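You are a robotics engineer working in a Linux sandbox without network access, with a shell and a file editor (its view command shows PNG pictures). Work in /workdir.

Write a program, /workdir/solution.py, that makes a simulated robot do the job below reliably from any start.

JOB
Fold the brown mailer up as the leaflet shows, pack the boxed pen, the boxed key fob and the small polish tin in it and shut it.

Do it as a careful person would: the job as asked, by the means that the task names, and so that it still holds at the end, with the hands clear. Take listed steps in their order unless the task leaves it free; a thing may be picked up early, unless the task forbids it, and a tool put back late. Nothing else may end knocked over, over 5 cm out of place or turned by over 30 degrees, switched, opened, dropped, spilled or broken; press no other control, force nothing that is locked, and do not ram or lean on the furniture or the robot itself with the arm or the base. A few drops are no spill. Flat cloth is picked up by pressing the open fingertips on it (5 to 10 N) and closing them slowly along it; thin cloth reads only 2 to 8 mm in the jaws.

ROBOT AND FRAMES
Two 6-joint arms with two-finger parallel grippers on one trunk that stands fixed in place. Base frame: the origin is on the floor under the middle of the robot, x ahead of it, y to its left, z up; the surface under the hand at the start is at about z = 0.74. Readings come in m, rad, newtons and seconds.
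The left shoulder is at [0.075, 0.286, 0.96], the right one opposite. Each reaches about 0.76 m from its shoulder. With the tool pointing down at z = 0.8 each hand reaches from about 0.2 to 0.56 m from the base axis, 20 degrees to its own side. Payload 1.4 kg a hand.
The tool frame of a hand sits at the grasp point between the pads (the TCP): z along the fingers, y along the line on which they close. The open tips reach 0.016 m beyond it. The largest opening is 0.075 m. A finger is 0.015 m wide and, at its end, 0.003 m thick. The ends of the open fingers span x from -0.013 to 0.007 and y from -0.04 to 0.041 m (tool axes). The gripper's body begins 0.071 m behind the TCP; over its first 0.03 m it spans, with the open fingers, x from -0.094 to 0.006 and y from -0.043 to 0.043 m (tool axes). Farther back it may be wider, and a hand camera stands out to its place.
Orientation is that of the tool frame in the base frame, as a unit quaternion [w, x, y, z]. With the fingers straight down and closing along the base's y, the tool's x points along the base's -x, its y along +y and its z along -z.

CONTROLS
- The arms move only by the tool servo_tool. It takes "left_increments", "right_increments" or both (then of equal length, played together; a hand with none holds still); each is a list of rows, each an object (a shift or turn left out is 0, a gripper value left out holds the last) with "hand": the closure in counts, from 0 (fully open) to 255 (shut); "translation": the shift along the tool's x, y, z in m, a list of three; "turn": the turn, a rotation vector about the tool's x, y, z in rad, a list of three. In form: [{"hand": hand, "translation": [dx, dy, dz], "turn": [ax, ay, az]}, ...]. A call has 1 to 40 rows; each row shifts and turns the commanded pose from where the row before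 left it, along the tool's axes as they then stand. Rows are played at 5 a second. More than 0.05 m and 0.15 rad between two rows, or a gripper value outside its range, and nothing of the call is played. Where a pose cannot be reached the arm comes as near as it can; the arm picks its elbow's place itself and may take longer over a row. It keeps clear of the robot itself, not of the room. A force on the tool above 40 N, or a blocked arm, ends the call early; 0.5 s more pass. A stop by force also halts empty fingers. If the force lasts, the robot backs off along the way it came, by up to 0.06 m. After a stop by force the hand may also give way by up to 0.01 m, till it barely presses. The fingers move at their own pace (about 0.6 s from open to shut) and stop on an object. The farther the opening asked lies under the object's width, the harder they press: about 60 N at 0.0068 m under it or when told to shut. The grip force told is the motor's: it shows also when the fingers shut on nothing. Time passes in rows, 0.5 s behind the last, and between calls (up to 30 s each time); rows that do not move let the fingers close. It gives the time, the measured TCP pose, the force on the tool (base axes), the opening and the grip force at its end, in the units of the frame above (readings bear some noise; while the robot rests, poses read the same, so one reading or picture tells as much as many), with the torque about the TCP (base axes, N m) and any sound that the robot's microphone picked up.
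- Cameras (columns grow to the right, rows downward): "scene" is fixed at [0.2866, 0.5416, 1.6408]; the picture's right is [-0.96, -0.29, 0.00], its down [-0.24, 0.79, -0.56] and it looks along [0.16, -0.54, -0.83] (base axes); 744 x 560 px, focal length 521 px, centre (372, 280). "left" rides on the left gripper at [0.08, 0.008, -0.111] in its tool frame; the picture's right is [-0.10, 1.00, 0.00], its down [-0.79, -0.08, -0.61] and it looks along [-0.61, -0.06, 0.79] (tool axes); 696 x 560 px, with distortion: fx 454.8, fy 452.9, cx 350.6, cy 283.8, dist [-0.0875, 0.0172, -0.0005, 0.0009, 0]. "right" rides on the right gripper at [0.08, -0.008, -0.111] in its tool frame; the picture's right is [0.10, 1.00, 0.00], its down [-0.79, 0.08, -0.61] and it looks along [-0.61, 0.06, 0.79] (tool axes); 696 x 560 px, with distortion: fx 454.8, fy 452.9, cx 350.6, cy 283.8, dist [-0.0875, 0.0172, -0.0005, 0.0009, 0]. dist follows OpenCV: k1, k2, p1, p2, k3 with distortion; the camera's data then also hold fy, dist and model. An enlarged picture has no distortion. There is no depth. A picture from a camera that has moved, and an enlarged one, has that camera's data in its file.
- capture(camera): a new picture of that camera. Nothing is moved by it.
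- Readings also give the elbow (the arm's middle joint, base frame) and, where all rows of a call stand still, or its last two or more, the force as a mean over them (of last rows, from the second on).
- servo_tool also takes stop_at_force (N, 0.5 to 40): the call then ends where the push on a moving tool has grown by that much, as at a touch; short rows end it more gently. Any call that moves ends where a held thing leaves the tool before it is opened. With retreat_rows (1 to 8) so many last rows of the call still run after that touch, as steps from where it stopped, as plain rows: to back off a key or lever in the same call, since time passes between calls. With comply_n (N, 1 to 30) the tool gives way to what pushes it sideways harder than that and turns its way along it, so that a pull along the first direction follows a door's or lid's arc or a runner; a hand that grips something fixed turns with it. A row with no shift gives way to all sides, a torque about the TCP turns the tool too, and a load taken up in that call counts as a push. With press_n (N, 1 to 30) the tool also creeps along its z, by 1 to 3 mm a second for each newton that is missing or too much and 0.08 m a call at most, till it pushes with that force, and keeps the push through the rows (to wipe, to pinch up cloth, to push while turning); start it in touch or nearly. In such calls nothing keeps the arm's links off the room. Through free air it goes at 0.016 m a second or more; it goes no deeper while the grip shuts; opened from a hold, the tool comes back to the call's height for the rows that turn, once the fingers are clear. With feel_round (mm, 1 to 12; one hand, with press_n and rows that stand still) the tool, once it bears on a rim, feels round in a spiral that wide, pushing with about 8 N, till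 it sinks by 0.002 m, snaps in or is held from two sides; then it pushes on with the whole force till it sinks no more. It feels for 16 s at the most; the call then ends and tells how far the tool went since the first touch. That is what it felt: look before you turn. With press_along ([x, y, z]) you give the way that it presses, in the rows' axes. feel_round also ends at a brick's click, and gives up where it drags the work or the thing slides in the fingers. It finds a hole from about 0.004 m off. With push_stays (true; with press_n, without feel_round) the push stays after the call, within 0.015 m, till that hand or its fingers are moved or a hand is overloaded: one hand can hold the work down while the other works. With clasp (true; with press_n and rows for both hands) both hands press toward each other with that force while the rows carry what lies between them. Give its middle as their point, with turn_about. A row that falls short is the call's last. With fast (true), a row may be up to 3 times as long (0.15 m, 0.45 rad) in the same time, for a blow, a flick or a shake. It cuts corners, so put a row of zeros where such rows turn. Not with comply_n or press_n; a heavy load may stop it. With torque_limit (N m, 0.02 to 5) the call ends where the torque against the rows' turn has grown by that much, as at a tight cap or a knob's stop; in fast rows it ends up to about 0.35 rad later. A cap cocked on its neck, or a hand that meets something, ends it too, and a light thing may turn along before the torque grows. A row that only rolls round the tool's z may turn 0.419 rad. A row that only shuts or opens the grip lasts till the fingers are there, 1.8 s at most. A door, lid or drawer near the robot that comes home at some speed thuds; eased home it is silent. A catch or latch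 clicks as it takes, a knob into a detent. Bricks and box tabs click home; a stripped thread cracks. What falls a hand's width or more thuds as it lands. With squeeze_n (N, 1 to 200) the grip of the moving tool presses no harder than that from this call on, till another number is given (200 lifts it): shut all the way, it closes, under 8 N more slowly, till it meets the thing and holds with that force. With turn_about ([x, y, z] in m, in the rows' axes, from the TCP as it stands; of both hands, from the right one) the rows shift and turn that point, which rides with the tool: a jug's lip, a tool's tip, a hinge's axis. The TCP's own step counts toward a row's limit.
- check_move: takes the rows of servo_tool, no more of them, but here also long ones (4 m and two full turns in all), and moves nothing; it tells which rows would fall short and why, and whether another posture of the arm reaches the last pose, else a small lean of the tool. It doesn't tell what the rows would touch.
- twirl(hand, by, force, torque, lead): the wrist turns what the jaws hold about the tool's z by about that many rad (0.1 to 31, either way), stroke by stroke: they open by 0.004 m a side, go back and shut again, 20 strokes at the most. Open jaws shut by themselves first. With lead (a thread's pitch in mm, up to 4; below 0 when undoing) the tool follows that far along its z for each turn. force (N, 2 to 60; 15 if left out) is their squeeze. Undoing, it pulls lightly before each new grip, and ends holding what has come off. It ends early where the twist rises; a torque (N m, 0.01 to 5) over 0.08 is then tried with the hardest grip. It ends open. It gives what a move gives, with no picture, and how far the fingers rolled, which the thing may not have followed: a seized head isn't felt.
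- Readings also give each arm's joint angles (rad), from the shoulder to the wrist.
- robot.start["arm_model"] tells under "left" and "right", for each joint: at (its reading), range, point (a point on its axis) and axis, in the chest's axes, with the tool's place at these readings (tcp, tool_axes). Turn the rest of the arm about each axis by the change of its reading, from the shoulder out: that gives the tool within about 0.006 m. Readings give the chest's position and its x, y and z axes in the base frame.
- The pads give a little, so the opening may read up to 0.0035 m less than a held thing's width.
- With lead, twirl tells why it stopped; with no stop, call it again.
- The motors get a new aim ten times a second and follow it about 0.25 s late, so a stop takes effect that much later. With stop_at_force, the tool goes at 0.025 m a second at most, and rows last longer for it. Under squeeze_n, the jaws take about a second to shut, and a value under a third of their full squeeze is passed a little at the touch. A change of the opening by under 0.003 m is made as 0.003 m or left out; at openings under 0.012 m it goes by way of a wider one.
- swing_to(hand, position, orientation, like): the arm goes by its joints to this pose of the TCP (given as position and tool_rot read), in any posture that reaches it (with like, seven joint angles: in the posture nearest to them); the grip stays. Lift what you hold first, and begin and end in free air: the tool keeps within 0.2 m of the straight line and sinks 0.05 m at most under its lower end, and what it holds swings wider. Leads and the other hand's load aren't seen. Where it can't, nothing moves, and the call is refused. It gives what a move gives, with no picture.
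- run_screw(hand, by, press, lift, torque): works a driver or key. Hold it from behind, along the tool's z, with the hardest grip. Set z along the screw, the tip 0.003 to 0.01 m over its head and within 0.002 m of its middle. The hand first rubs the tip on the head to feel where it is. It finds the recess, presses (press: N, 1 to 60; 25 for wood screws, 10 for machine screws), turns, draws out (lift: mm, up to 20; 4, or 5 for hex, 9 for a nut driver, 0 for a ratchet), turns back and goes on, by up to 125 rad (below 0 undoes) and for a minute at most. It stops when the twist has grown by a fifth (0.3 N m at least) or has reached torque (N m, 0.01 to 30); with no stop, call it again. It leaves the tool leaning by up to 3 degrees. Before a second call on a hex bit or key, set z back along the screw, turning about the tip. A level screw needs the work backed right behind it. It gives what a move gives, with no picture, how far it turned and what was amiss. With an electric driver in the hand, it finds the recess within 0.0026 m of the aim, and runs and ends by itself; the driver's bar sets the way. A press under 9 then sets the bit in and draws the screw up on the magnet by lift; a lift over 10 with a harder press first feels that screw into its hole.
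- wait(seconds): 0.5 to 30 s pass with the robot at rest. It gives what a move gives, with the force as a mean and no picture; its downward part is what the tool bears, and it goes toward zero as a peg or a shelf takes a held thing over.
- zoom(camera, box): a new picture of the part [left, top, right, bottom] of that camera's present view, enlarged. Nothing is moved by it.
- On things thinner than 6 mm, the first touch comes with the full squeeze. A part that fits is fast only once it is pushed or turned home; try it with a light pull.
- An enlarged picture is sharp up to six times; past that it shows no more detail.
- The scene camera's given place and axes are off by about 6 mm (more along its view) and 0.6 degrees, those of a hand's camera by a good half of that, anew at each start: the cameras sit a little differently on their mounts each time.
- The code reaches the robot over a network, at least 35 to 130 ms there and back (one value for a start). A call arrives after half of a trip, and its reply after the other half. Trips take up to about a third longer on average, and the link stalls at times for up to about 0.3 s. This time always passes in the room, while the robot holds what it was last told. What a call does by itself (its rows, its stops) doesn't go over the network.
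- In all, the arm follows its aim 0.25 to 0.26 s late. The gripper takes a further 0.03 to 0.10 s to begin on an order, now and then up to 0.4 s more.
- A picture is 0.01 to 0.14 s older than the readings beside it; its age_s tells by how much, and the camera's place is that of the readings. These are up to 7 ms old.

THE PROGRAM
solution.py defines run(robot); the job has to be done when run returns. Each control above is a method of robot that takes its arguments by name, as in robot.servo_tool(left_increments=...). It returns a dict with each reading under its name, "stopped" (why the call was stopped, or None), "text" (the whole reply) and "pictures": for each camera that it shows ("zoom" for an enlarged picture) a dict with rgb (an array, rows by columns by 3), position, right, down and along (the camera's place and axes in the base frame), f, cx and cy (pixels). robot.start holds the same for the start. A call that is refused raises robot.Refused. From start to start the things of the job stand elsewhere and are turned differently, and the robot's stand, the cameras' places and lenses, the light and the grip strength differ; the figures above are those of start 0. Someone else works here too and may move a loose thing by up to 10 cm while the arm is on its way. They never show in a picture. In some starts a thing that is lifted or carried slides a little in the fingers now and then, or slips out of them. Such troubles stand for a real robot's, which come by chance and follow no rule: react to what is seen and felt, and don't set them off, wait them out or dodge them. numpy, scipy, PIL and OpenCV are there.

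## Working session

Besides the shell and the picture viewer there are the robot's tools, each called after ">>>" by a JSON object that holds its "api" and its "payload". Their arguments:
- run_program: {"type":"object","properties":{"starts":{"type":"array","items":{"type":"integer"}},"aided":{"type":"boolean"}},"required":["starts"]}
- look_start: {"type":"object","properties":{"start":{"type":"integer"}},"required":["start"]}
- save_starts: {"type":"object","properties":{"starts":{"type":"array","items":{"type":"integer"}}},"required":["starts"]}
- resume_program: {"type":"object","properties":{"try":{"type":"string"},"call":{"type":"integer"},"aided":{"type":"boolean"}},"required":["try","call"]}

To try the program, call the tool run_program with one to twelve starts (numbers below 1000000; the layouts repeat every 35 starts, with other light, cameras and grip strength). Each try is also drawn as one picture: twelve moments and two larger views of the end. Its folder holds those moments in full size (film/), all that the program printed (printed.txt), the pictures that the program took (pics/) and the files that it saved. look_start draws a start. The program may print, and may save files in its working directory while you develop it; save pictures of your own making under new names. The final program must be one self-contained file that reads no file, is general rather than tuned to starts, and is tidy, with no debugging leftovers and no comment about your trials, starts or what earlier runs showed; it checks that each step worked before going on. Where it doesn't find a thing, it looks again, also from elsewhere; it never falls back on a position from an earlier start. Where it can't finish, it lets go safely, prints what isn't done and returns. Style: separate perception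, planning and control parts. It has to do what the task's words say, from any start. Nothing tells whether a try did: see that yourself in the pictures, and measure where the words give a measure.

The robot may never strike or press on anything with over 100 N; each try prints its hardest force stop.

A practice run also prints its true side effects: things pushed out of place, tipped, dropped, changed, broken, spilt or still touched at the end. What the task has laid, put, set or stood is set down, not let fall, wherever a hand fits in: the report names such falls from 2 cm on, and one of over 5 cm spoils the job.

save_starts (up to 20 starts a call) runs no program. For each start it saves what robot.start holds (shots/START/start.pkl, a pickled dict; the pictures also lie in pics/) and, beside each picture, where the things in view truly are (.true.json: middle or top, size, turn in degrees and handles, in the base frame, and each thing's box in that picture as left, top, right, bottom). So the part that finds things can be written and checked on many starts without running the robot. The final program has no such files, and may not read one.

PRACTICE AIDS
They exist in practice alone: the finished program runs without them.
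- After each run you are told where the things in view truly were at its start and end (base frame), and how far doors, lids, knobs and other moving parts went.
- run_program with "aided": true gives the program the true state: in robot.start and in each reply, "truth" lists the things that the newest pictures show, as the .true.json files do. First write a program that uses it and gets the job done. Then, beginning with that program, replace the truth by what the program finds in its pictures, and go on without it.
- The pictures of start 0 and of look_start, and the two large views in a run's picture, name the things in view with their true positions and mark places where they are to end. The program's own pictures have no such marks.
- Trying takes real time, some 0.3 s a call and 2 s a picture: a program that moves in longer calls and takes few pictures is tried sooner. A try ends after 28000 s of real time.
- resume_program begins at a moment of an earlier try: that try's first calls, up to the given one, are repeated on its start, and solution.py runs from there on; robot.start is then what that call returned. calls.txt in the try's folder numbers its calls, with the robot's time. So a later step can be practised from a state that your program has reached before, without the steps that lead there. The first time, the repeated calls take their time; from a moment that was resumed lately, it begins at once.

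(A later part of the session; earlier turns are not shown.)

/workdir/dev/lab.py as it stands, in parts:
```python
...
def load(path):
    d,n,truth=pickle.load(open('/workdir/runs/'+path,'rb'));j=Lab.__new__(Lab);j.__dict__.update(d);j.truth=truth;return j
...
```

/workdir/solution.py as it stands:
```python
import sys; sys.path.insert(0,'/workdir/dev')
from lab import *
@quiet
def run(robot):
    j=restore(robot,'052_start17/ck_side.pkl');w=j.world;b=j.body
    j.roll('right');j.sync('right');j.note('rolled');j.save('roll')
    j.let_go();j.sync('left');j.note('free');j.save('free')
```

```bash
cd /workdir; cat src/job.py src/see.py
```

```text
from ctl import *
from vis import find_blank, fit_flat, find_tips, fit_mount
# ======================================================================================================================
# The job
# ======================================================================================================================

PARKED = {'left': pose(rot(Z, 0.9) @ rot(Y, -0.3) @ axes(-Z, -X), [0.29, 0.58, 0.97]),
          'right': pose(rot(Z, -0.2) @ rot(Y, -0.3) @ axes(-Z, -X), [0.36, -0.4, 0.97])}


def fit_chain(chain, mount, sightings):
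    """Joint offsets and base pose that best explain where the camera was seen to be."""
    spread = np.repeat([0.015, 0.05, 0.012, 0.008], 3)
    joints, cameras, weights = map(np.array, zip(*sightings))

    def misfit(values):
        chain.offset = values[:6] * spread[:6]
        chain.base = shift(chain.points[0]) @ twist(values[6:] * spread[6:]) @ shift(-chain.points[0])
        errors = inv(cameras) @ chain.tool(joints) @ mount
        errors = np.c_[errors[:, :3, 3], rotvec(errors[:, :3, :3])]
        return np.r_[values, (weights @ errors[..., None]).ravel()]

    return misfit(least_squares(misfit, np.zeros(12), loss='soft_l1', f_scale=2, max_nfev=30).x)[12:].reshape(-1, 6)


class Job:
    def __init__(self, robot):
        self.world = World()
        self.body = Body(robot, self.world)
        self.arms = self.body.arms

    def park(self, hand):
        self.body.travel(hand, PARKED[hand])

    def calibrate(self, hand):
        arm, place = self.arms[hand], self.world.place
        options = [ranked(Gaze(hand, self.world, apply(place, [x, y * SIGN[hand], 0]), arm.mount, OPEN, steepest=45),
                          self.arms[OTHER[hand]].spheres())
                   for x, y in ((0, 0.1), (0.12, 0.06), (0, -0.05))]
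        tools = np.concatenate([gaze.tools[merits > 0.8] for gaze, merits in options])
        joints = arm.chain.solve(tools)[0] * [1.5, 1.5, 1.5, 1, 1, 0.6]
        chosen = [np.linalg.norm(joints - joints.mean(0), axis=1).argmin()]
        while len(chosen) < 7:
            chosen.append(np.linalg.norm(joints[:, None] - joints[chosen], axis=2).min(1).argmax())
        views, postures = [], []
        for k in sorted(chosen, key=lambda k: joints[k, 5]):
            self.body.travel(hand, tools[k], OPEN)
            views.append(self.body.look(hand))
            postures.append(arm.joints)
        arm.mount = fit_mount(views[0], find_tips(views, hand), hand)
        for coarse in (True, False):
            sightings, info = [], []
            for view, joints in zip(views, postures):
                camera, weight, _, count, share = fit_flat(view, inv(place) @ arm.chain.tool(joints) @ arm.mount, coarse,
                                                           (14, 9, 6, 4, 3, 3) if coarse else (8, 5, 3, 3))
                info.append((count, round(float(share), 2)))
                if count > 50 and share > 0.6:
                    spread = np.linalg.inv(weight + np.eye(6)) + np.diag(np.repeat([0.0007, 0.002], 3) ** 2)
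                    sightings.append((joints, place @ camera, np.linalg.cholesky(np.linalg.inv(spread)).T))
            errors = fit_chain(arm.chain, arm.mount, sightings)
        print(hand, info, np.linalg.norm(errors, axis=1), arm.chain.offset / DEG)
        arm.goal = arm.tool
        self.park(hand)

    holder = None

    def make_room(self, move):
        """Park the other arm if it is in the way of the move."""
        other = OTHER[move.hand]
        if apart(move.swept(), self.arms[other].spheres()).min() < 0.015:
            self.park(other)

    def press(self, press, force, raised=0.0):
        """Press the mailer on the table, where it may be raised so far."""
        body, hand, place = self.body, press.hand, press.worlds[0].place
        body.travel(hand, shift(Z * raised) @ press.clear(place), 0)
        body.go(hand, press.at(place, raised + 0.006))
        body.settle(hand, 0.003, 1)
        body.go(hand, press.at(place, -0.001), step=0.003)
        body.bear(hand, -Z * force)

    def lift_off(self, hand):
        lifted = shift(Z * 0.01) @ self.arms[hand].goal
        self.body.bear(hand, np.zeros(3))
        self.body.go(hand, lifted, lifted @ shift(-Z * 0.04))

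    def let_go(self):
        holder, self.holder = self.holder, None
        if holder:
            self.lift_off(holder.hand)

    def drag(self, goal):
        self.let_go()
        presses = drag_presses(self.world, goal)
        for press in presses.values():
            self.tell(press)
            self.make_room(press)
            self.press(press, 5)
        start = self.world.place
        count = int(max(gap(start @ shift(Y * y), goal @ shift(Y * y))[0] for y in (-0.2, 0.2)) / 0.008) + 4
        aims = {}
        for hand, press in presses.items():
            path = [press.at(place, -0.001) for place in places_between(start, goal, count)]
            pull = 2 * unit(path[-1][:3, 3] - path[0][:3, 3]) - 5 * Z
            aims[hand] = self.arms[hand].aims(path + path[-1:], [pull] * count + [-5 * Z])
        self.body.send(aims)
        self.world.place = goal
        for hand in HANDS:
            self.lift_off(hand)

    def brace(self, options):
        """Choose among the moves, and hold the mailer for it unless the present hold will do."""
        if self.holder:
            hand = self.holder.hand
            held, contact = self.holder.swept()[:2], self.holder.stations()[1].contact
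            usable = [move for move, spots in options if move.hand != hand and tuple(self.holder.spot[:2]) in spots
                      and min(world.clearance(held[1], *contact) for world in move.worlds()) > 0.006]
            move, quality = best(usable, held)
            if move and quality - self.holder.strain(move) > 0.3:
                return move
        pairs = [best_pair(move, Press(OTHER[move.hand], move.worlds(), spots)) for move, spots in options]
        move, holder, quality = max(pairs, key=lambda pair: pair[2])
        if move is None:
            raise Trouble(f'no way to fold the {options[0][0].name}')
        self.let_go()
        self.tell(holder, quality)
        self.make_room(holder)
        self.press(holder, HOLDING)
        self.holder = holder
        return move

    def crease(self, name, moves, least, aim):
        """Bend a panel until it stays at the least angle or more."""
        peak = aim / KEPT_SHARE + ELASTIC
        for _ in range(7):
            if self.world.folds[name] >= least:
                return
            move = self.brace(moves(self.world, name, peak))
            self.tell(move)
            self.fold(move)
            self.sync(move.hand)
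            if move.end == peak:
                peak = min(peak + max(aim - self.world.folds[name] - 2, 0) / KEPT_SHARE, peak + 20, 178)
        raise Trouble(f'the {name} does not stay folded')

    def prop_front(self):
        """Give the front wall a first bend, so that a finger can get behind it."""
        body, world, level = self.body, self.world, self.world.place
        self.let_go()
        rock, prop, holder = rocking_moves(world)
        for move in (rock, prop, holder):
            self.tell(move)
        self.make_room(rock)
        self.engage(rock)
        self.sweep(rock)
        world.place = prop.lifted.place
        body.travel(prop.hand, prop.clear(prop.world), prop.width)
        body.go(prop.hand, prop.at(prop.world, 0.015), prop.at(prop.world))
        body.settle(prop.hand)
        self.note('under', prop)
        self.withdraw(rock, rock.end)
        world.place = rocked(rock.world, 10).place
        self.press(holder, HOLDING, 0.015)
        world.place, self.holder = level, holder
        self.note('pressed', prop)
        body.bear(prop.hand, prop.push(prop.start))
        self.withdraw(prop, self.sweep(prop))

    def sweep(self, move):
        """Follow the panel's arc in stages; returns the angle at which the finger stopped."""
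        arm, angles = self.arms[move.hand], [move.start]
        while (left := abs(move.end - angles[-1])) > 1e-6:
            angles.append(angles[-1] + move.way * min(0.008 / np.linalg.norm(move.lever(angles[-1])) / DEG, 6, left))
        for stage in np.array_split(angles[1:], len(angles) // (16 if move.on_table else 6) + 1):
            self.body.follow(move.hand, [move.at(move.loaded(angle)) for angle in stage], [move.push(angle) for angle in stage])
            error = apply(arm.tool, Z * TIP) - apply(arm.goal, Z * TIP)
            self.note('stage', move)
            if isinstance(move, Hook) and error @ move.inward(stage[-1]) > 0.012:
                return stage[-1]
            ahead = move.ahead(stage[-1])
            missing = -(error @ ahead) / arm.give(ahead)
            move.stiffer = np.clip(move.stiffer + 0.7 * missing / move.resistance(stage[-1]), 0.5, 2.2)
        if move.end > 100:
            self.body.settle(move.hand, 0.003, 2)
            self.note('settled', move)
        return move.end

    def engage(self, move):
        """Bring the finger to the panel."""
        body, hand = self.body, move.hand
        body.travel(hand, move.clear(move.world), move.width)
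        near, there = move.at(move.world, 0.015), move.at(move.world)
        if move.on_table:
            body.go(hand, shift(Z * 0.005) @ near)
            body.settle(hand)
            body.go(hand, shift(-Z * 0.002) @ near, step=0.003)
            body.bear(hand, -2 * Z)
            body.go(hand, shift(-Z * 0.002) @ there, step=0.003, force=-2 * Z)
            body.bear(hand, move.push(move.start) - Z)
        else:
            body.go(hand, near)
            body.settle(hand, 0.002, 2)
            body.go(hand, there, step=0.004)
            body.bear(hand, move.push(move.start))
        self.note('in', move)

    def withdraw(self, move, peak):
        """Let the panel spring back, and take the finger away."""
        shares, rest = np.linspace(0, 1, 9)[1:], move.relaxed(peak)
        self.body.follow(move.hand, [move.at(move.relaxed(peak, share)) for share in shares],
                         [move.push(peak) * (1 - share) ** 2 for share in shares])
        self.body.go(move.hand, move.at(rest, 0.016), move.clear(rest))
        self.world.folds = rest.folds
        self.note('off', move)

    def fold(self, move):
        self.engage(move)
        self.withdraw(move, self.sweep(move))

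    def steady(self, holder):
        """Draw the front and back walls upright, and keep them so."""
        body, hand, shares = self.body, holder.hand, np.linspace(0, 1, 16)
        body.travel(hand, holder.at(0, 0.03), holder.span(0)[1])
        body.go(hand, holder.at(0, 0.008))
        body.settle(hand, 0.002, 2)
        self.note('above', holder)
        body.go(hand, holder.at(0), step=0.003)
        body.bear(hand, -HOLDING / 2 * Z)
        body.bear(hand, -HOLDING * Z)
        self.note('on', holder)
        body.follow(hand, [holder.at(share) for share in shares], -HOLDING * Z, [holder.span(share)[1] for share in shares])
        self.note('drawn', holder)
        self.world.folds, self.holder = holder.drawn(1).folds, holder

    def roll(self, side):
        """Roll an inner wall over the ears and pinch it home."""
        body, arm = self.body, self.arms[side]
        if self.world.folds[f'{OTHER[side]} inner wall'] > 80:
            move = self.brace([(Roll(side, self.world, side), FLOOR_SPOTS)])
        else:
            holder = Steady(OTHER[side], self.world.but(), 0.009)
            move, holder, _ = best_pair(Roll(side, holder.drawn(1), side), holder)
            if move is None:
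                raise Trouble(f'no way to roll the {side} inner wall')
            self.let_go()
            self.make_room(holder)
            self.steady(holder)
            self.save('steady')
        self.tell(move)
        self.engage(move)
        self.sweep(move)
        body.look(side)
        body.go(side, move.astride(), step=0.005)
        self.note('astride', move)
        body.follow(side, [arm.goal] * 8, width=0, squeeze_n=20)
        self.note('pinch %.4f' % arm.width, move)
        body.grip(side, min(arm.width + 0.025, OPEN), squeeze_n=200)
        self.note('open', move)
        body.go(side, arm.goal @ shift(-Z * 0.08))
        self.world.folds = move.loaded(270).folds
from box import *
import sys; sys.path.insert(0,'/workdir/dev')
from vis import View, mount as camera_mount
```

View /workdir/runs/060_start17/film.png

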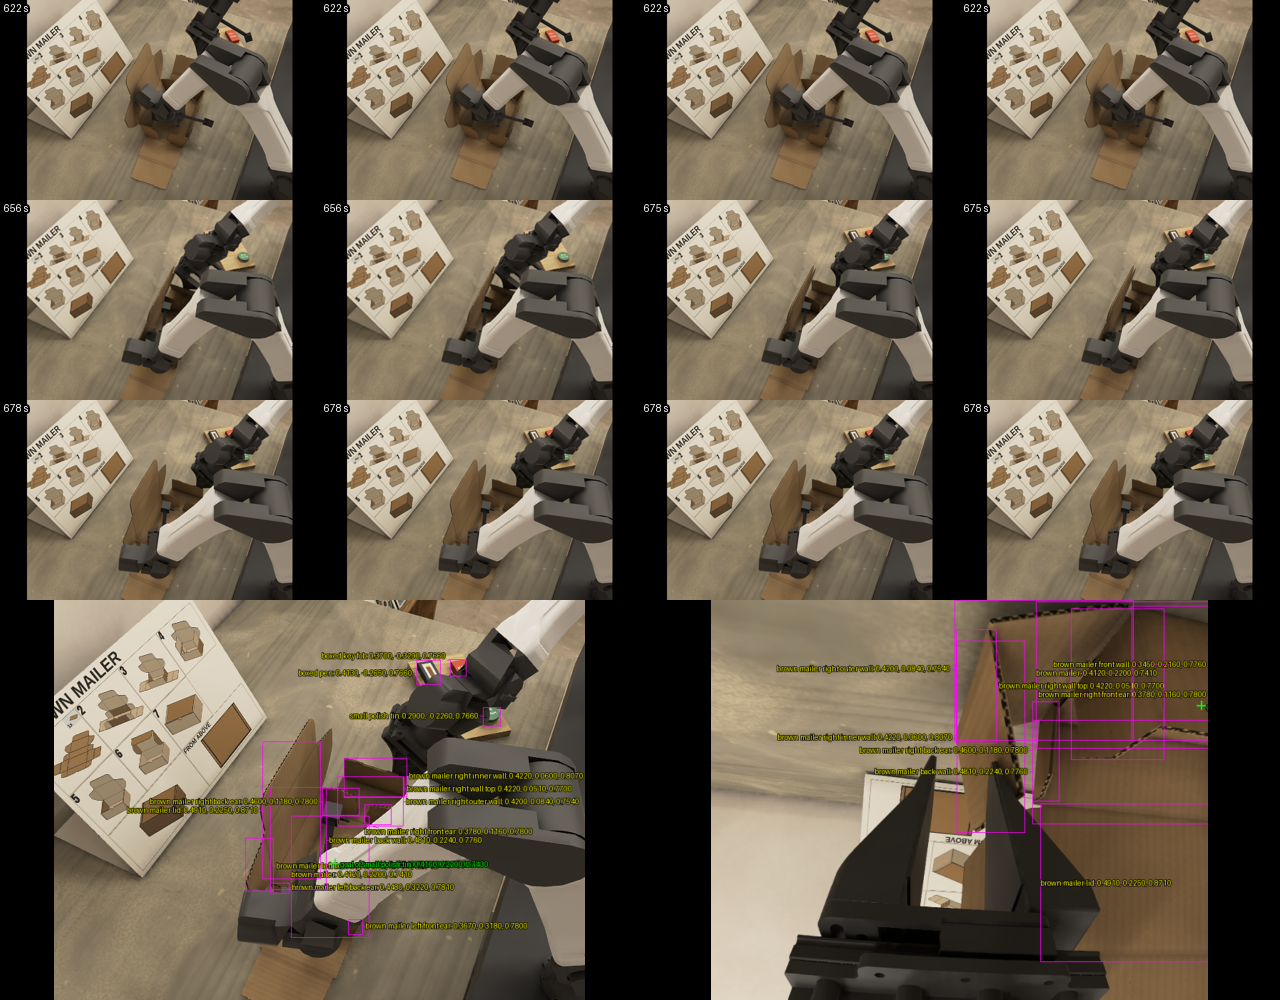

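```bash
cd /workdir; cat dev/lab.py dev/dry.py dev/ed.py last.sh; cut -c1-200 runs/059_start17/printed.txt | tail -32
```

```text
import sys,pickle,traceback,functools,time
sys.path.insert(0,'/workdir/src');sys.path.insert(0,'/workdir/dev')
from job import *
np.set_printoptions(precision=1,suppress=True,linewidth=220)
SHORT={n:''.join(w[0] for w in n.split()).upper()+('g' if 'wing' in n else '') for n in PANELS}
JOBS=[];MID={n:np.r_[(p.outline.max(0)+p.outline.min(0))/2,CARD/2] for n,p in PANELS.items()}
class Spy:
    "counts calls and keeps the truth"
    def __init__(s,robot,n=0,truth=None):
        s.robot=robot;s.n=n;s.truth=truth or {};s.start=robot.start;s.Refused=robot.Refused;s.note(robot.start)
    def note(s,r):
        s.clock=r.get('clock',s.__dict__.get('clock',0));s.fresh=set()
        for t in r.get('truth') or []: k=t['name'].replace('brown mailer ','');s.truth[k]=t;s.fresh.add(k)
        hid=[n for n in PANELS if n not in s.fresh and n!='floor' and s.fresh&set(carried(n))]
        if hid and 'brown mailer' in s.fresh:
            m=s.truth['brown mailer'];P=pose(rot(Z,(m['yaw']+90)*DEG),np.array(m['centre'])-[0,0,CARD/2]);F={n:s.truth.get(n,{}).get('now',0) for n in PANELS}
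            def f(x):
                fr=panel_frames({**F,**dict(zip(hid,x))})
                return np.r_[np.ravel([apply(P@fr[n],MID[n])-s.truth[n]['centre'] for n in s.fresh&PANELS.keys()])*1e3,(x-[F[n] for n in hid])*.01]
            for n,a in zip(hid,least_squares(f,[F[n]+1. for n in hid]).x): s.truth.setdefault(n,{})['now']=a
    def __getattr__(s,name):
        def f(**kw):
            s.n+=1;r=getattr(s.robot,name)(**kw);s.note(r);s.last=r
            if r.get('sound'): print('   sound',s.n,r['sound'])
            for k,v in r.items():
                if v and ('out of reach' in k or k=='stopped'): print('   !!',s.n,k,str(v)[:300])
            return r
        return f
class Lab(Job):
    @property
    def spy(s): return s.body.robot
    def tplace(s):
        t=s.spy.truth['brown mailer'];return on_table(*t['centre'][:2],(t['yaw']+90)*DEG)
    def state(s):
        t=s.spy.truth;m=t['brown mailer']
        return '(%.3f %.3f %.3f y%d t%d) '%(*m['centre'],m['yaw']+90,m['tilt'])+' '.join('%s%s%.0f'%(SHORT[n],'=' if n in s.spy.fresh else '~',t[n]['now']) for n in PANELS if n in t and abs(t[n]['now'])>1.5)
    def note(s,tag,move=None):
        e=''
        if move is not None:
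            a=s.arms[move.hand];e=s.world.place[:3,:3].T@(apply(a.tool,Z*TIP)-apply(a.goal,Z*TIP))*1e3
            e='%s F%s k%.1f'%(e,s.world.place[:3,:3].T@a.felt(),getattr(move,'stiffer',0))
        print(' ',tag,s.spy.n,'%.0fs'%s.spy.clock,e,s.state())
    def sync(s,cam='scene'):
        if cam: s.body.look(cam)
        if cam!='scene': s.body.look('scene')
        t=s.spy.truth
        for n in PANELS:
            if n in t: s.world.folds[n]=t[n]['now']
        P=s.tplace();D=inv(s.world.place)@P@s.fix
        if np.abs(D[:2,3]).max()>.0015 or abs(heading(D))>1.1*DEG: s.world.place=P@s.fix
        if 'order board' in t:
            b=t['order board'];s.world.things['board']=Slab.block(on_table(*b['centre'][:2],b['yaw']*DEG),.13,.25,.036)
    def begin(s):
        JOBS.append(s)
        v=View(s.spy.start['pictures']['scene']);s.world.place=M=find_blank(v)[0]
        s.world.things['leaflet']=backdrop(s.world)
        for h in HANDS: s.park(h)
        s.world.place=s.tplace();s.fix=np.eye(4)
        Pc=apply(inv(v.T)@M,[.09,0,0]);c=v.px(Pc);r=v.f[0]*.28/Pc[2]
        v=s.body.zoom('scene',np.clip([c[0]-r*1.33,c[1]-r,c[0]+r*1.33,c[1]+r],0,[v.w,v.h,v.w,v.h]))
        s.sync()
        for h in HANDS: s.calibrate(h)
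        s.sync();print(s.spy.truth.keys()-PANELS.keys())
    def save(s,name):
        spy=s.spy;s.body.robot=None;pickle.dump((s.__dict__,spy.n,spy.truth),open(f'ck_{name}.pkl','wb'));s.body.robot=spy;print('CK',name,spy.n)
    def tell(s,m,merit=None):
        if m is None: print('NO MOVE');raise Trouble('no move')
        R=s.world.place[:3,:3].T@m.turn
        print(type(m).__name__,m.hand,getattr(m,'name',''),'%.0f'%getattr(m,'end',0),'z',R[:,2]*10,'x',R[:,0]*10,'spot',m.spot*1e3,'f%.2f'%np.linalg.norm(getattr(m,'follow',0)),'' if merit is None else '%.2f'%merit)
def restore(robot,path,cls=Lab):
    d,n,truth=pickle.load(open('/workdir/runs/'+path,'rb'));j=cls.__new__(cls);j.__dict__.update(d);j.body.robot=Spy(robot,n,truth);JOBS.append(j);return j
def quiet(f):
    @functools.wraps(f)
    def g(robot):
        out=sys.stdout;sys.stdout=open('log.txt','w',buffering=1);t=time.time()
        try: f(robot)
        except Exception as e:
            for j in JOBS[-1:]: j.save('fail')
            print(''.join(traceback.format_exception(e)[-4:])[-900:]);out.write('EXC '+repr(e)[:200]+'\n')
        finally: print('real %.0f'%(time.time()-t));sys.stdout=out
    return g
def load(path):
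    d,n,truth=pickle.load(open('/workdir/runs/'+path,'rb'));j=Lab.__new__(Lab);j.__dict__.update(d);j.truth=truth;return j
def why(move,n=3,others=None):
    "the limiting item of the best candidates"
    h=move.hand;st=move.stations();ch=st[0].world.chains[h];sol=[ch.solve(s.tools) for s in st];mg=np.min([m for q,m in sol],0)
    me=rate(h,st,others);print('cands',len(mg),'reachable',(mg>.05).sum(),'ok',(me>GOOD_ENOUGH).sum())
    for k in np.argsort(-np.where(mg>.05,2+me,mg))[:n]:
        items=[]
        for i,s in enumerate(st):
            sp=s.spheres(h,k);touch,reach=s.contact+((),.02)[len(s.contact):]
            D={name:sl.distance(sp)-RADII for name,sl in s.world.slabs().items()};D['table']=sp[:,2]-TABLE-RADII;D['stand']=STAND.distance(sp)-RADII+(DEPTHS<-.5)
            for name,d in D.items():
                if name in touch: d=np.where(DEPTHS>TIP-reach,d+1,d)
                items.append((d.min(),i,name,DEPTHS[d.argmin()]))
        R=st[-1].world.place[:3,:3].T@st[0].tools[k][:3,:3];w=min(items)
        print('  merit %.2f margin %.2f z'%(me[k],mg[k]),R[:,2]*10,'x',R[:,0]*10,'%.4f st%d %s depth %.3f'%w)
"runs solution.run against an ideal robot, to catch errors before a real try"
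import sys,os,numpy as np,pickle;sys.path.insert(0,'/workdir');sys.path.insert(0,'/workdir/dev')
os.makedirs('/tmp/dry',exist_ok=True);os.chdir('/tmp/dry')
import lab;from lab import *
class R:
    start={};Refused=KeyError
def send(s,aims,widths=(),**o):
    s.robot.n+=1;s.robot.clock+=.5+.2*len(next(iter(aims.values())))
    for h in aims:
        a=s.arms[h]
        if h in dict(widths): a.opening=a.width=dict(widths)[h][-1]
        m=min(a.chain.solve(a.goal)[1],1)
        if m<0: print('UNREACH',h,m)
Body.send=send;Arm.tool=property(lambda s:s.goal);Body.look=lambda s,c:None;Body.drive=lambda s,*a,**k:{}
Lab.sync=lambda s,*a,**k:None;Lab.note=lambda s,*a,**k:None
import solution;solution.run(R());print(open('log.txt').read()[-int(sys.argv[1]) if len(sys.argv)>1 else -2500:])
def sub(f,a,b):
    f='/workdir/'+f;s=open(f).read();assert s.count(a)>=1,(f,a);open(f,'w').write(s.replace(a,b))
def between(f,a,b,new):
    f='/workdir/'+f;s=open(f).read();i=s.index(a);k=s.index(b,i) if b else len(s);open(f,'w').write(s[:i]+new+s[k:])
#!/bin/bash
d=$(ls -d /workdir/runs/* | tail -1); echo $d; cat $d/log.txt
```

```bash
cd /workdir; cat dev/vis.py; ls start0 start0/pics; tail -30 runs/059_start17/calls.txt | cut -c1-150
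```

```text
import numpy as np,cv2
from kin import *
from model import *
FLAT_P,FLAT_N=flat_edges()
class View:
    def __init__(s,pic):
        s.T=pose(np.linalg.svd(np.c_[pic['right'],pic['down'],pic['along']])[0]@np.linalg.svd(np.c_[pic['right'],pic['down'],pic['along']])[2],pic['position'])
        s.f=np.array([pic['f'],pic.get('fy',pic['f'])]);s.c=np.array([pic['cx'],pic['cy']])-.5
        rgb=np.ascontiguousarray(pic['rgb'])
        s.valid=np.ones(rgb.shape[:2],np.uint8)
        if pic.get('dist') is not None and np.any(pic['dist']):
            K=np.array([[s.f[0],0,s.c[0]],[0,s.f[1],s.c[1]],[0,0,1]])
            rgb=cv2.undistort(rgb,K,np.asarray(pic['dist'],float))
        s.rgb=rgb;s.h,s.w=rgb.shape[:2]
        x=cv2.GaussianBlur(rgb.astype(np.float32),(0,0),.8);s.x=x
        s.F=x[...,0]-x[...,2]
        g=cv2.GaussianBlur(x,(0,0),1.2)
        dark=((g.max(2)<110)&(g[...,0]-g[...,2]<.16*g.max(2)+4)).astype(np.uint8)
        s.dark=cv2.morphologyEx(dark,cv2.MORPH_OPEN,np.ones((9,9),np.uint8))
        s.hidden=cv2.dilate(s.dark,np.ones((11,11),np.uint8))
        s.hidden[:3]=s.hidden[-3:]=1;s.hidden[:,:3]=s.hidden[:,-3:]=1
    def px(s,Pc): return Pc[...,:2]/np.maximum(Pc[...,2:],1e-3)*s.f+s.c
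    def at(s,img,p,border=0):
        p=np.asarray(p,np.float32);sh=p.shape[:-1]
        if p.ndim==2: p=p[None]
        o=cv2.remap(img,p[...,0].copy(),p[...,1].copy(),cv2.INTER_LINEAR,borderMode=cv2.BORDER_CONSTANT,borderValue=border)
        return o.reshape(sh+img.shape[2:])
def small(x): return pose(rot(x[3:6]),x[:3])
def fit_flat(v,C,coarse=True,ranges=(14,9,6,4,3,3),sig=(.012,.08)):
    """C: camera pose in the blank's frame; returns the refined pose, information, rms, count"""
    C0=C.copy()
    if coarse:
        Fb=cv2.GaussianBlur(np.where(v.dark>0,0,v.F).astype(np.float32),(0,0),4);ok=1-cv2.dilate(v.dark,np.ones((21,21),np.uint8))
        gx=np.clip(cv2.Sobel(Fb,cv2.CV_32F,1,0)/8,-5,5)*ok;gy=np.clip(cv2.Sobel(Fb,cv2.CV_32F,0,1)/8,-5,5)*ok
        best=(-1e9,C)
        sh=np.arange(-72,73,4);S=np.stack(np.meshgrid(sh,sh),-1).reshape(-1,1,2)
        for roll in np.radians([-6,-4,-2,0,2,4,6]):
            Cr=C0@pose(rz(roll));Pc=app(inv(Cr),FLAT_P);p=v.px(Pc);n=v.px(app(inv(Cr),FLAT_P+FLAT_N*1e-3))-p
            k=(Pc[:,2]>.03)&(p[:,0]>-40)&(p[:,0]<v.w+40)&(p[:,1]>-40)&(p[:,1]<v.h+40)
            p=p[k];n=n[k]/np.linalg.norm(n[k],axis=1)[:,None]
            sc=-(v.at(gx,p+S)*n[:,0]+v.at(gy,p+S)*n[:,1]).sum(1);i=sc.argmax()
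            if sc[i]>best[0]: best=(sc[i],Cr@pose(rot([S[i,0,1]/v.f[1],-S[i,0,0]/v.f[0],0])))
        C=best[1]
    W0=np.diag([1/sig[0]**2]*3+[1/sig[1]**2]*3)
    tang=np.c_[-FLAT_N[:,1],FLAT_N[:,0],FLAT_N[:,2]]
    for rg in ranges:
        Pc=app(inv(C),FLAT_P);p=v.px(Pc);t=v.px(app(inv(C),FLAT_P+tang*1e-3))-p
        n=np.c_[t[:,1],-t[:,0]];n/=np.linalg.norm(n,axis=1)[:,None]+1e-9
        n*=np.sign(((v.px(app(inv(C),FLAT_P+FLAT_N*1e-3))-p)*n).sum(1))[:,None]
        k=(Pc[:,2]>.03)&(v.at(v.hidden,p,1)==0)
        if k.sum()<12: return C,np.zeros((6,6)),9,0,0
        Pc=Pc[k];p=p[k];n=n[k]
        d=np.arange(-rg-1,rg+1.01,.5);q=p[:,None]+d[None,:,None]*n[:,None]
        f=v.at(v.F,q);g=(f[:,:-4]-f[:,4:])*(v.at(v.hidden,q,1)[:,2:-2]==0);d=d[2:-2]
        i=np.clip((g*np.exp(-.5*(d/(rg*1.2))**2)).argmax(1),1,len(d)-2);r=np.arange(len(i))
        a,b,c=g[r,i-1],g[r,i],g[r,i+1];off=d[i]+.5*np.clip(.5*(a-c)/np.minimum(a-2*b+c,-1e-6),-1,1)
        good=b>8
        z=Pc[:,2];J3=np.c_[n[:,0]*v.f[0]/z,n[:,1]*v.f[1]/z,-(n[:,0]*v.f[0]*Pc[:,0]+n[:,1]*v.f[1]*Pc[:,1])/z**2]
        J=np.c_[-J3,np.cross(J3,Pc)]
        D=inv(C0)@C;x0=np.r_[D[:3,3],rotvec(D[:3,:3])];x=np.zeros(6)
        for it in range(6):
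            e=off-J@x;w=good/(1+(e/max(rg/4,.7))**2)**2/max(rg/3,1)**2/2
            Hh=J.T@(J*w[:,None]);x=np.linalg.solve(Hh+W0,J.T@(w*off)-W0@x0)
        C=C@small(x)
    e=off-J@x;inl=good&(np.abs(e)<1.5)
    return C,Hh,float(np.sqrt(np.mean(e[inl]**2))) if inl.any() else 9,int(inl.sum()),inl.mean()
def draw_flat(v,C):
    im=v.rgb.copy();Pc=app(inv(C),FLAT_P)
    for p in v.px(Pc[Pc[:,2]>.02]): cv2.circle(im,tuple(int(round(a*8)) for a in np.clip(p,-9e3,9e3)),10,(0,255,255),-1,cv2.LINE_AA,3)
    return im
def mount(h):
    g=1 if h=='left' else -1
    z=unit([-.6092,-.0595*g,.7908]);x=unit([-.0975*g,.9952,0])
    return pose(frame(z,x=x),[.0805,.0078*g,-.111])
APEX=np.array([.0068,.0388,.0145])
def find_tips(views,h):
    """pixel places of the two open fingertips"""
    v=views[0];g=np.mean([w.x.max(2) for w in views],0);out=[]
    for s in(-1,1):
        p=v.px(app(inv(mount(h)),APEX*[1,s,1])).round().astype(int)
        roi=g[p[1]-40:p[1]+110,p[0]-70:p[0]+70]
        body=np.median(roi[120:145,70+s*30-5:70+s*30+5]);bg=np.median(roi[:12])
        if bg<body*1.4: return None
        m=(roi<(body+bg)/2).astype(np.uint8);m=cv2.morphologyEx(m,cv2.MORPH_OPEN,np.ones((3,3),np.uint8))
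        n,lab=cv2.connectedComponents(m);k=lab[135,70+s*30]
        if k==0: return None
        m=lab==k;top=np.nonzero(m.any(1))[0][0]
        if top<3: return None
        x0=int(np.nonzero(m[top:top+3])[1].mean())
        if not 12<x0<128: return None
        sub=roi[top-3:top+6,x0-11:x0+12];bg=np.median(roi[max(top-7,0):top-2,x0-11:x0+12]);body=roi[top+5:top+9,x0-3:x0+4].min()
        a=np.clip((bg-sub)/(bg-body)*1.3-.15,0,1);wd=a.sum(1)
        cum=np.r_[0,np.cumsum(wd)];y=np.interp(12,cum,np.arange(len(cum)))-.5-2.3
        if not 25<cum[-1]<90: return None
        r=int(round(y+2));x=(a[max(r-1,0):r+2].sum(0)*np.arange(23)).sum()/a[max(r-1,0):r+2].sum()
        out.append([p[0]-70+x0-11+x,p[1]-40+top-3+y])
    return np.array(out)
def fit_mount(v,tips,h):
    X=mount(h);P=APEX*[[1,-1,1],[1,1,1]];sg=np.r_[[.003]*3,[.005]*3];x=np.zeros(6)
    f=lambda x:(v.px(app(inv(X@small(x*sg)),P))-tips).ravel()/.5
    for _ in range(3):
        e=f(x);J=np.array([(f(x+1e-3*d)-e)/1e-3 for d in np.eye(6)]).T
        x=x-np.linalg.solve(J.T@J+np.eye(6),J.T@e+x)
    return X@small(x*sg)
def plane_pose(x,y,yaw): return pose(rz(yaw),[x,y,TABLE])
def find_blank(v,C=None):
    """search the table top for the flat blank; returns its pose"""
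    C=v.T if C is None else C
    s=.005;X,Y=np.meshgrid(np.arange(-.15,1.05,s),np.arange(-.55,.95,s),indexing='ij')
    p=v.px(app(inv(C),np.stack([X,Y,0*X+TABLE+TH],-1)))
    x=v.at(cv2.GaussianBlur(v.x,(0,0),1.),p);c=(x[...,0]-x[...,2])/(x.sum(2)+30)
    ok=(x.sum(2)>120)
    n=150;best=(-1e9,)
    gx=np.clip(cv2.Sobel(c,cv2.CV_32F,0,1),-.2,.2);gy=np.clip(cv2.Sobel(c,cv2.CV_32F,1,0),-.2,.2)
    ok=cv2.erode(ok.astype(np.uint8),np.ones((3,3)));gx=cv2.GaussianBlur(gx*ok,(0,0),1);gy=cv2.GaussianBlur(gy*ok,(0,0),1)
    for a in np.radians(np.arange(-90,91,2.)):
        R=rz(a);P=np.round(FLAT_P@R.T/s).astype(int)+n//2;N=FLAT_N@R.T
        tx=np.zeros((n,n),np.float32);ty=tx.copy();np.add.at(tx,(P[:,0],P[:,1]),-N[:,0]);np.add.at(ty,(P[:,0],P[:,1]),-N[:,1])
        sc=cv2.matchTemplate(gx,tx,cv2.TM_CCORR)+cv2.matchTemplate(gy,ty,cv2.TM_CCORR);i,j=np.unravel_index(sc.argmax(),sc.shape)
        if sc[i,j]>best[0]: best=(sc[i,j],plane_pose(X[i+n//2,0],Y[0,j+n//2],a))
    return best[1],best[0]
start0:
pics

start0/pics:
000_left.json
000_left.png
000_right.json
000_right.png
000_scene.json
000_scene.png
363 634.8 s servo_tool
364 636.0 s servo_tool
365 637.1 s servo_tool
366 641.0 s servo_tool
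367 643.6 s servo_tool
368 644.8 s servo_tool
369 645.5 s servo_tool
370 646.3 s servo_tool
371 647.6 s servo_tool
372 648.8 s servo_tool
373 650.7 s servo_tool
374 652.3 s servo_tool
375 653.9 s servo_tool
376 655.5 s servo_tool
377 657.1 s servo_tool
378 658.7 s servo_tool
379 660.3 s servo_tool
380 661.1 s servo_tool
381 662.0 s servo_tool
382 662.1 s capture
383 663.5 s servo_tool
384 670.2 s servo_tool
385 672.2 s servo_tool
386 674.4 s servo_tool
387 674.5 s capture
388 674.6 s capture
389 675.8 s servo_tool
390 677.5 s servo_tool
391 677.6 s capture
392 677.7 s capture
```

```bash
cd /workdir; cut -c1-210 runs/059_start17/log.txt; echo; cut -c1-210 runs/060_start17/log.txt; cat shots/17/pics/000_scene.true.json | python3 -c "
import json,sys
d=json.load(sys.stdin)
for t in (d if isinstance(d,list) else d.get('things',d)): print(t)" | cut -c1-420 | head -12
```

```text
  above 362 634s [-0.2  0.9 -1.2] F[ 0.9 -1.7 -0.7] k0.0 (0.429 0.151 0.741 y7 t0) FW=77 BW=69 L=9 LFE=89 LBE=81 RFE=87 RBE~80 ROW=45 RWT=18
  on 365 637s [-4.9 -0.7  0.8] F[  2.7  -4.5 -16.6] k0.0 (0.429 0.151 0.742 y6 t0) FW=77 BW=73 L=9 LFE=89 LBE=82 RFE=87 RBE~80 ROW=45 RWT=18
  drawn 366 641s [-2.5  7.2  0.9] F[  2.1  -5.1 -16.3] k0.0 (0.429 0.151 0.741 y6 t0) FW=92 BW=83 L=7 LFE=78 LBE=82 RFE=88 RBE~80 ROW~43 RWT=18
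CK steady 366
Roll right right outer wall 228 z [ 5.7  0.  -8.2] x [-8.2  0.  -5.7] spot [ -10. -231.   -0.] f0.00 
  in 372 649s [ 1.4 -2.1  4.3] F[ 0.4  0.4 -1.1] k1.0 (0.429 0.151 0.741 y6 t0) FW=92 BW=83 L=7 LFE=78 LBE=82 RFE~88 RBE~80 ROW=41 RWT=30 RIW=7
  stage 373 651s [1.  2.1 5.7] F[ 0.1  0.2 -1.1] k1.0 (0.429 0.151 0.741 y6 t0) FW=92 BW=83 L=7 LFE=78 LBE=82 RFE=89 RBE~80 ROW=68 RWT=25 RIW=4
  stage 374 652s [1.4 1.9 4.2] F[-0.2  0.2 -1.1] k0.5 (0.429 0.151 0.741 y6 t0) FW=92 BW=83 L~7 LFE=78 LBE=82 RFE=89 RBE=89 ROW=86 RWT=26 RIW=4
  stage 375 654s [1.6 1.6 3.8] F[ 0.8  1.2 -2.1] k0.5 (0.429 0.151 0.741 y6 t0) FW=92 BW=83 L~7 LFE=79 LBE=82 RFE=90 RBE=90 ROW=90 RWT=36 RIW=9
  stage 376 656s [1.8 1.7 3.5] F[ 0.5  0.7 -2.1] k0.6 (0.429 0.151 0.741 y6 t0) FW=92 BW=83 L~7 LFE=79 LBE=83 RFE=90 RBE=90 ROW=90 RWT=56 RIW=12
  stage 377 657s [2.2 2.2 5.5] F[ 0.5  0.1 -2.8] k0.8 (0.429 0.151 0.741 y6 t0) FW=92 BW=83 L~7 LFE=79 LBE=83 RFE=90 RBE=90 ROW=90 RWT=67 RIW=22
  stage 378 659s [ 3.   6.6 21.7] F[  6.3   1.9 -15.5] k1.1 (0.429 0.151 0.741 y6 t0) FW=92 BW=83 L~7 LFE=79 LBE=83 RFE=90 RBE=90 ROW=90 RWT=67 RIW=25
  stage 379 660s [ 4.9 17.5 37.1] F[  8.8  -0.9 -18.1] k1.9 (0.429 0.151 0.741 y6 t0) FW=92 BW=83 L~7 LFE=79 LBE=83 RFE=90 RBE=90 ROW=90 RWT=66 RIW=27
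  settled 381 662s [ -6.8 -21.8 -21.7] F[-4.2 -1.   7.7] k2.2 (0.427 0.149 0.742 y6 t1) FW=91 BW=83 L=8 LFE=82 LBE=81 RFE=90 RBE=90 ROW=90 RWT=70 RIW=107
  astride 383 664s [-2.6 -0.6 -4. ] F[ 0.8  0.3 -2. ] k2.2 (0.426 0.149 0.742 y5 t0) FW=91 BW=83 L=8 LFE=83 LBE=82 RFE=90 RBE=89 ROW=88 RWT=61 RIW=89
  pinch 0.0086 384 670s [ 0.5 -1.8 -1.5] F[ 2.6  1.7 -4.3] k2.2 (0.426 0.149 0.742 y5 t0) FW=91 BW=83 L=8 LFE=84 LBE=82 RFE=90 RBE=90 ROW=90 RWT=63 RIW=117
  open 385 672s [ 0.7 -1.9 -1.3] F[ 1.8  1.9 -3.2] k2.2 (0.426 0.149 0.742 y5 t0) FW=91 BW=83 L=8 LFE=83 LBE=82 RFE=90 RBE=89 ROW=89 RWT=60 RIW=107
  rolled 388 674s  (0.426 0.149 0.741 y5 t0) FW=91 BW=83 L=8 LFE~83 LBE=82 RFE=88 RBE=83 ROW=58 RWT=39 RIW=68
CK roll 388
  free 392 678s  (0.426 0.149 0.741 y5 t0) FW=84 BW~79 L~5 LFE=86 LBE=81 RFE=87 RBE=80 ROW=58 RWT=39 RIW=68
CK free 392
real 69

  above 362 634s [-0.2  2.6 -0.6] F[ 0.6 -2.3 -1.7] k0.0 (0.429 0.151 0.741 y6 t0) FW=77 BW=69 L=9 LFE=89 LBE=81 RFE=87 RBE~80 ROW=45 RWT=18
  on 365 638s [-0.4  2.6  1.4] F[  0.5  -3.1 -17.3] k0.0 (0.429 0.151 0.742 y6 t0) FW=77 BW=69 L=9 LFE=89 LBE=81 RFE=87 RBE~80 ROW=45 RWT=18
  drawn 366 642s [-2.2  9.2  0.7] F[  2.4  -5.7 -17.7] k0.0 (0.430 0.151 0.741 y6 t0) FW=84 BW=92 L=8 LFE=83 LBE=86 RFE=87 RBE~80 ROW~42 RWT=18
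CK steady 366
Roll right right outer wall 228 z [ 6.4 -0.  -7.7] x [-7.7 -0.  -6.4] spot [   0. -231.    0.] f0.00 
  in 372 650s [ 3.3 -3.4  4.9] F[ 0.5  0.8 -1.2] k1.0 (0.430 0.151 0.741 y6 t0) FW=84 BW=92 L=8 LFE=83 LBE=87 RFE~87 RBE~80 ROW=38 RWT=31 RIW=7
  stage 373 651s [  0.9 -31.    1.5] F[-0.1  5.  -1.2] k1.0 (0.430 0.151 0.742 y6 t0) FW=84 BW=92 L=8 LFE=83 LBE=87 RFE~87 RBE~80 ROW=52 RWT=26 RIW=5
  stage 374 653s [ -1.7 -70.5   4.6] F[ 1.  12.2 -2.7] k2.2 (0.430 0.151 0.742 y6 t0) FW=84 BW=92 L=8 LFE=84 LBE=88 RFE~87 RBE~80 ROW=52 RWT=26 RIW=6
  stage 375 654s [-12.5 -19.8   1.5] F[ 3.7  5.3 -7.2] k2.2 (0.412 0.224 0.741 y3 t0) FW=87 BW=92 L=8 LFE=125 LBE=151 RFE=86 RBE=88 ROW=43 RWT=37 RIW=10
  stage 376 656s [-11.6 -21.5 -16.6] F[ 0.5  3.1 -0.9] k2.2 (0.412 0.224 0.741 y3 t0) FW=87 BW=92 L=8 LFE=125 LBE=151 RFE=86 RBE=88 ROW=24 RWT=82 RIW=11
  stage 377 658s [ -9.7 -12.3 -10. ] F[ 1.6  1.4 -4.7] k1.7 (0.412 0.224 0.741 y3 t0) FW=87 BW=92 L=8 LFE=125 LBE=151 RFE=86 RBE=88 ROW=22 RWT=110 RIW=11
  stage 378 659s [ -8.3 -12.1  -7.8] F[ 2.3  1.5 -6.1] k1.2 (0.412 0.224 0.741 y3 t0) FW=87 BW=92 L=8 LFE=125 LBE=151 RFE=87 RBE=88 ROW=11 RWT=130 RIW=8
  stage 379 661s [ -5.  -12.3  -3.2] F[ 1.8  0.7 -2.7] k0.7 (0.412 0.224 0.741 y3 t0) FW=87 BW=92 L=8 LFE=125 LBE=151 RFE=87 RBE=88 RWT=131 RIW=8
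  settled 381 662s [-1.  -4.8 -2.9] F[ 3.   1.4 -4.8] k0.5 (0.412 0.224 0.741 y3 t0) FW=87 BW=92 L=8 LFE=125 LBE=151 RFE=87 RBE=88 ROW=2 RWT=138 RIW=7
  astride 383 664s [ 3.  -0.7  7.8] F[ 0.1 -0.3  1.1] k0.5 (0.412 0.224 0.741 y3 t0) FW=87 BW=92 L=8 LFE=125 LBE=151 LLWg=2 RFE=88 RBE=88 RLWg=-3 ROW=6 RWT=142 RIW=7
  pinch 0.0000 384 670s [2.8 2.1 6.2] F[ 1.1  0.8 -2.5] k0.5 (0.412 0.224 0.741 y3 t0) FW=87 BW=92 L=8 LFE=125 LBE=151 LLWg=2 RFE=87 RBE=88 RLWg=-2 ROW=9 RWT=102 RIW=2
  open 385 672s [ 2.5 -2.9  6.4] F[ 1.7  2.6 -2.3] k0.5 (0.412 0.224 0.741 y3 t0) FW=87 BW=92 L=8 LFE=125 LBE=151 LLWg=2 RFE=87 RBE=88 RLWg=-2 ROW=11 RWT=123 RIW=4
  rolled 388 675s  (0.412 0.224 0.741 y3 t0) FW=87 BW=92 L=8 LFE=125 LBE~151 LLWg=2 RFE=87 RBE=88 ROW=21 RWT=80
CK roll 388
  free 392 678s  (0.412 0.220 0.741 y3 t0) FW=80 BW=78 L=9 LFE=89 LBE=90 RFE=87 RBE=80 ROW=21 RWT=81
CK free 392
real 67
{'name': 'brown mailer', 'centre': [0.341, 0.09, 0.741], 'size': [0.206, 0.123, 0.003], 'yaw': -69.0, 'tilt': 0, 'foot_top_z': [0.74, 0.743], 'box': [442, 252, 548, 395]}
{'name': 'boxed pen', 'centre': [0.413, -0.265, 0.766], 'size': [0.034, 0.14, 0.016], 'yaw': -139.0, 'tilt': 0, 'foot_top_z': [0.758, 0.774], 'box': [508, 84, 560, 156]}
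{'name': 'brown mailer inside', 'top': [0.345, 0.092, 0.743], 'size': [0.162, 0.096], 'yaw': -69.0}
{'name': 'boxed key fob', 'centre': [0.37, -0.329, 0.766], 'size': [0.036, 0.07, 0.016], 'yaw': -139.0, 'tilt': 0, 'foot_top_z': [0.758, 0.774]}
{'name': 'small polish tin', 'centre': [0.29, -0.226, 0.766], 'size': [0.048, 0.048, 0.016], 'yaw': -139.0, 'tilt': 0, 'foot_top_z': [0.758, 0.774], 'box': [611, 151, 625, 176]}
{'name': 'brown mailer front wall', 'centre': [0.251, 0.055, 0.741], 'moves': 'turns', 'axis': [-0.36, 0.93, 0.0], 'pivot': [0.284, 0.068, 0.741], 'now': 0.0, 'shut_open': [90.0, 0.0], 'box': [539, 260, 607, 398]}
{'name': 'order board', 'centre': [0.365, -0.267, 0.749], 'size': [0.13, 0.25, 0.018], 'yaw': -139.0, 'tilt': 0, 'foot_top_z': [0.74, 0.758], 'box': [494, 77, 641, 207]}
{'name': 'brown mailer right front ear', 'centre': [0.299, -0.064, 0.741], 'handles': [[0.31, -0.083, 0.741]], 'moves': 'turns', 'axis': [-0.93, -0.36, 0.0], 'pivot': [0.287, -0.039, 0.741], 'now': -0.0, 'shut_open': [90.0, 0.0], 'box': [540, 229, 591, 264]}
{'name': 'brown mailer right outer wall', 'centre': [0.392, -0.039, 0.741], 'moves': 'turns', 'axis': [-0.93, -0.36, 0.0], 'pivot': [0.379, -0.006, 0.741], 'now': 0.0, 'shut_open': [90.0, 0.0], 'box': [447, 213, 540, 259]}
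{'name': 'brown mailer left front ear', 'centre': [0.206, 0.174, 0.741], 'handles': [[0.201, 0.196, 0.741]], 'moves': 'turns', 'axis': [0.93, 0.36, 0.0], 'pivot': [0.214, 0.147, 0.741], 'now': -0.0, 'shut_open': [90.0, 0.0], 'box': [550, 392, 607, 441]}
{'name': 'brown mailer right inner wall', 'centre': [0.42, -0.111, 0.741], 'handles': [[0.43, -0.137, 0.741]], 'moves': 'turns', 'axis': [-0.93, -0.36, 0.0], 'pivot': [0.407, -0.079, 0.741], 'now': 0.0, 'shut_open': [90.0, 0.0], 'box': [451, 174, 535, 215]}
{'name': 'brown mailer right wall top', 'centre': [0.406, -0.076, 0.741], 'moves': 'turns', 'axis': [-0.93, -0.36, 0.0], 'pivot': [0.405, -0.072, 0.741], 'now': 0.0, 'shut_open': [90.0, 0.0], 'box': [451, 210, 535, 219]}
```

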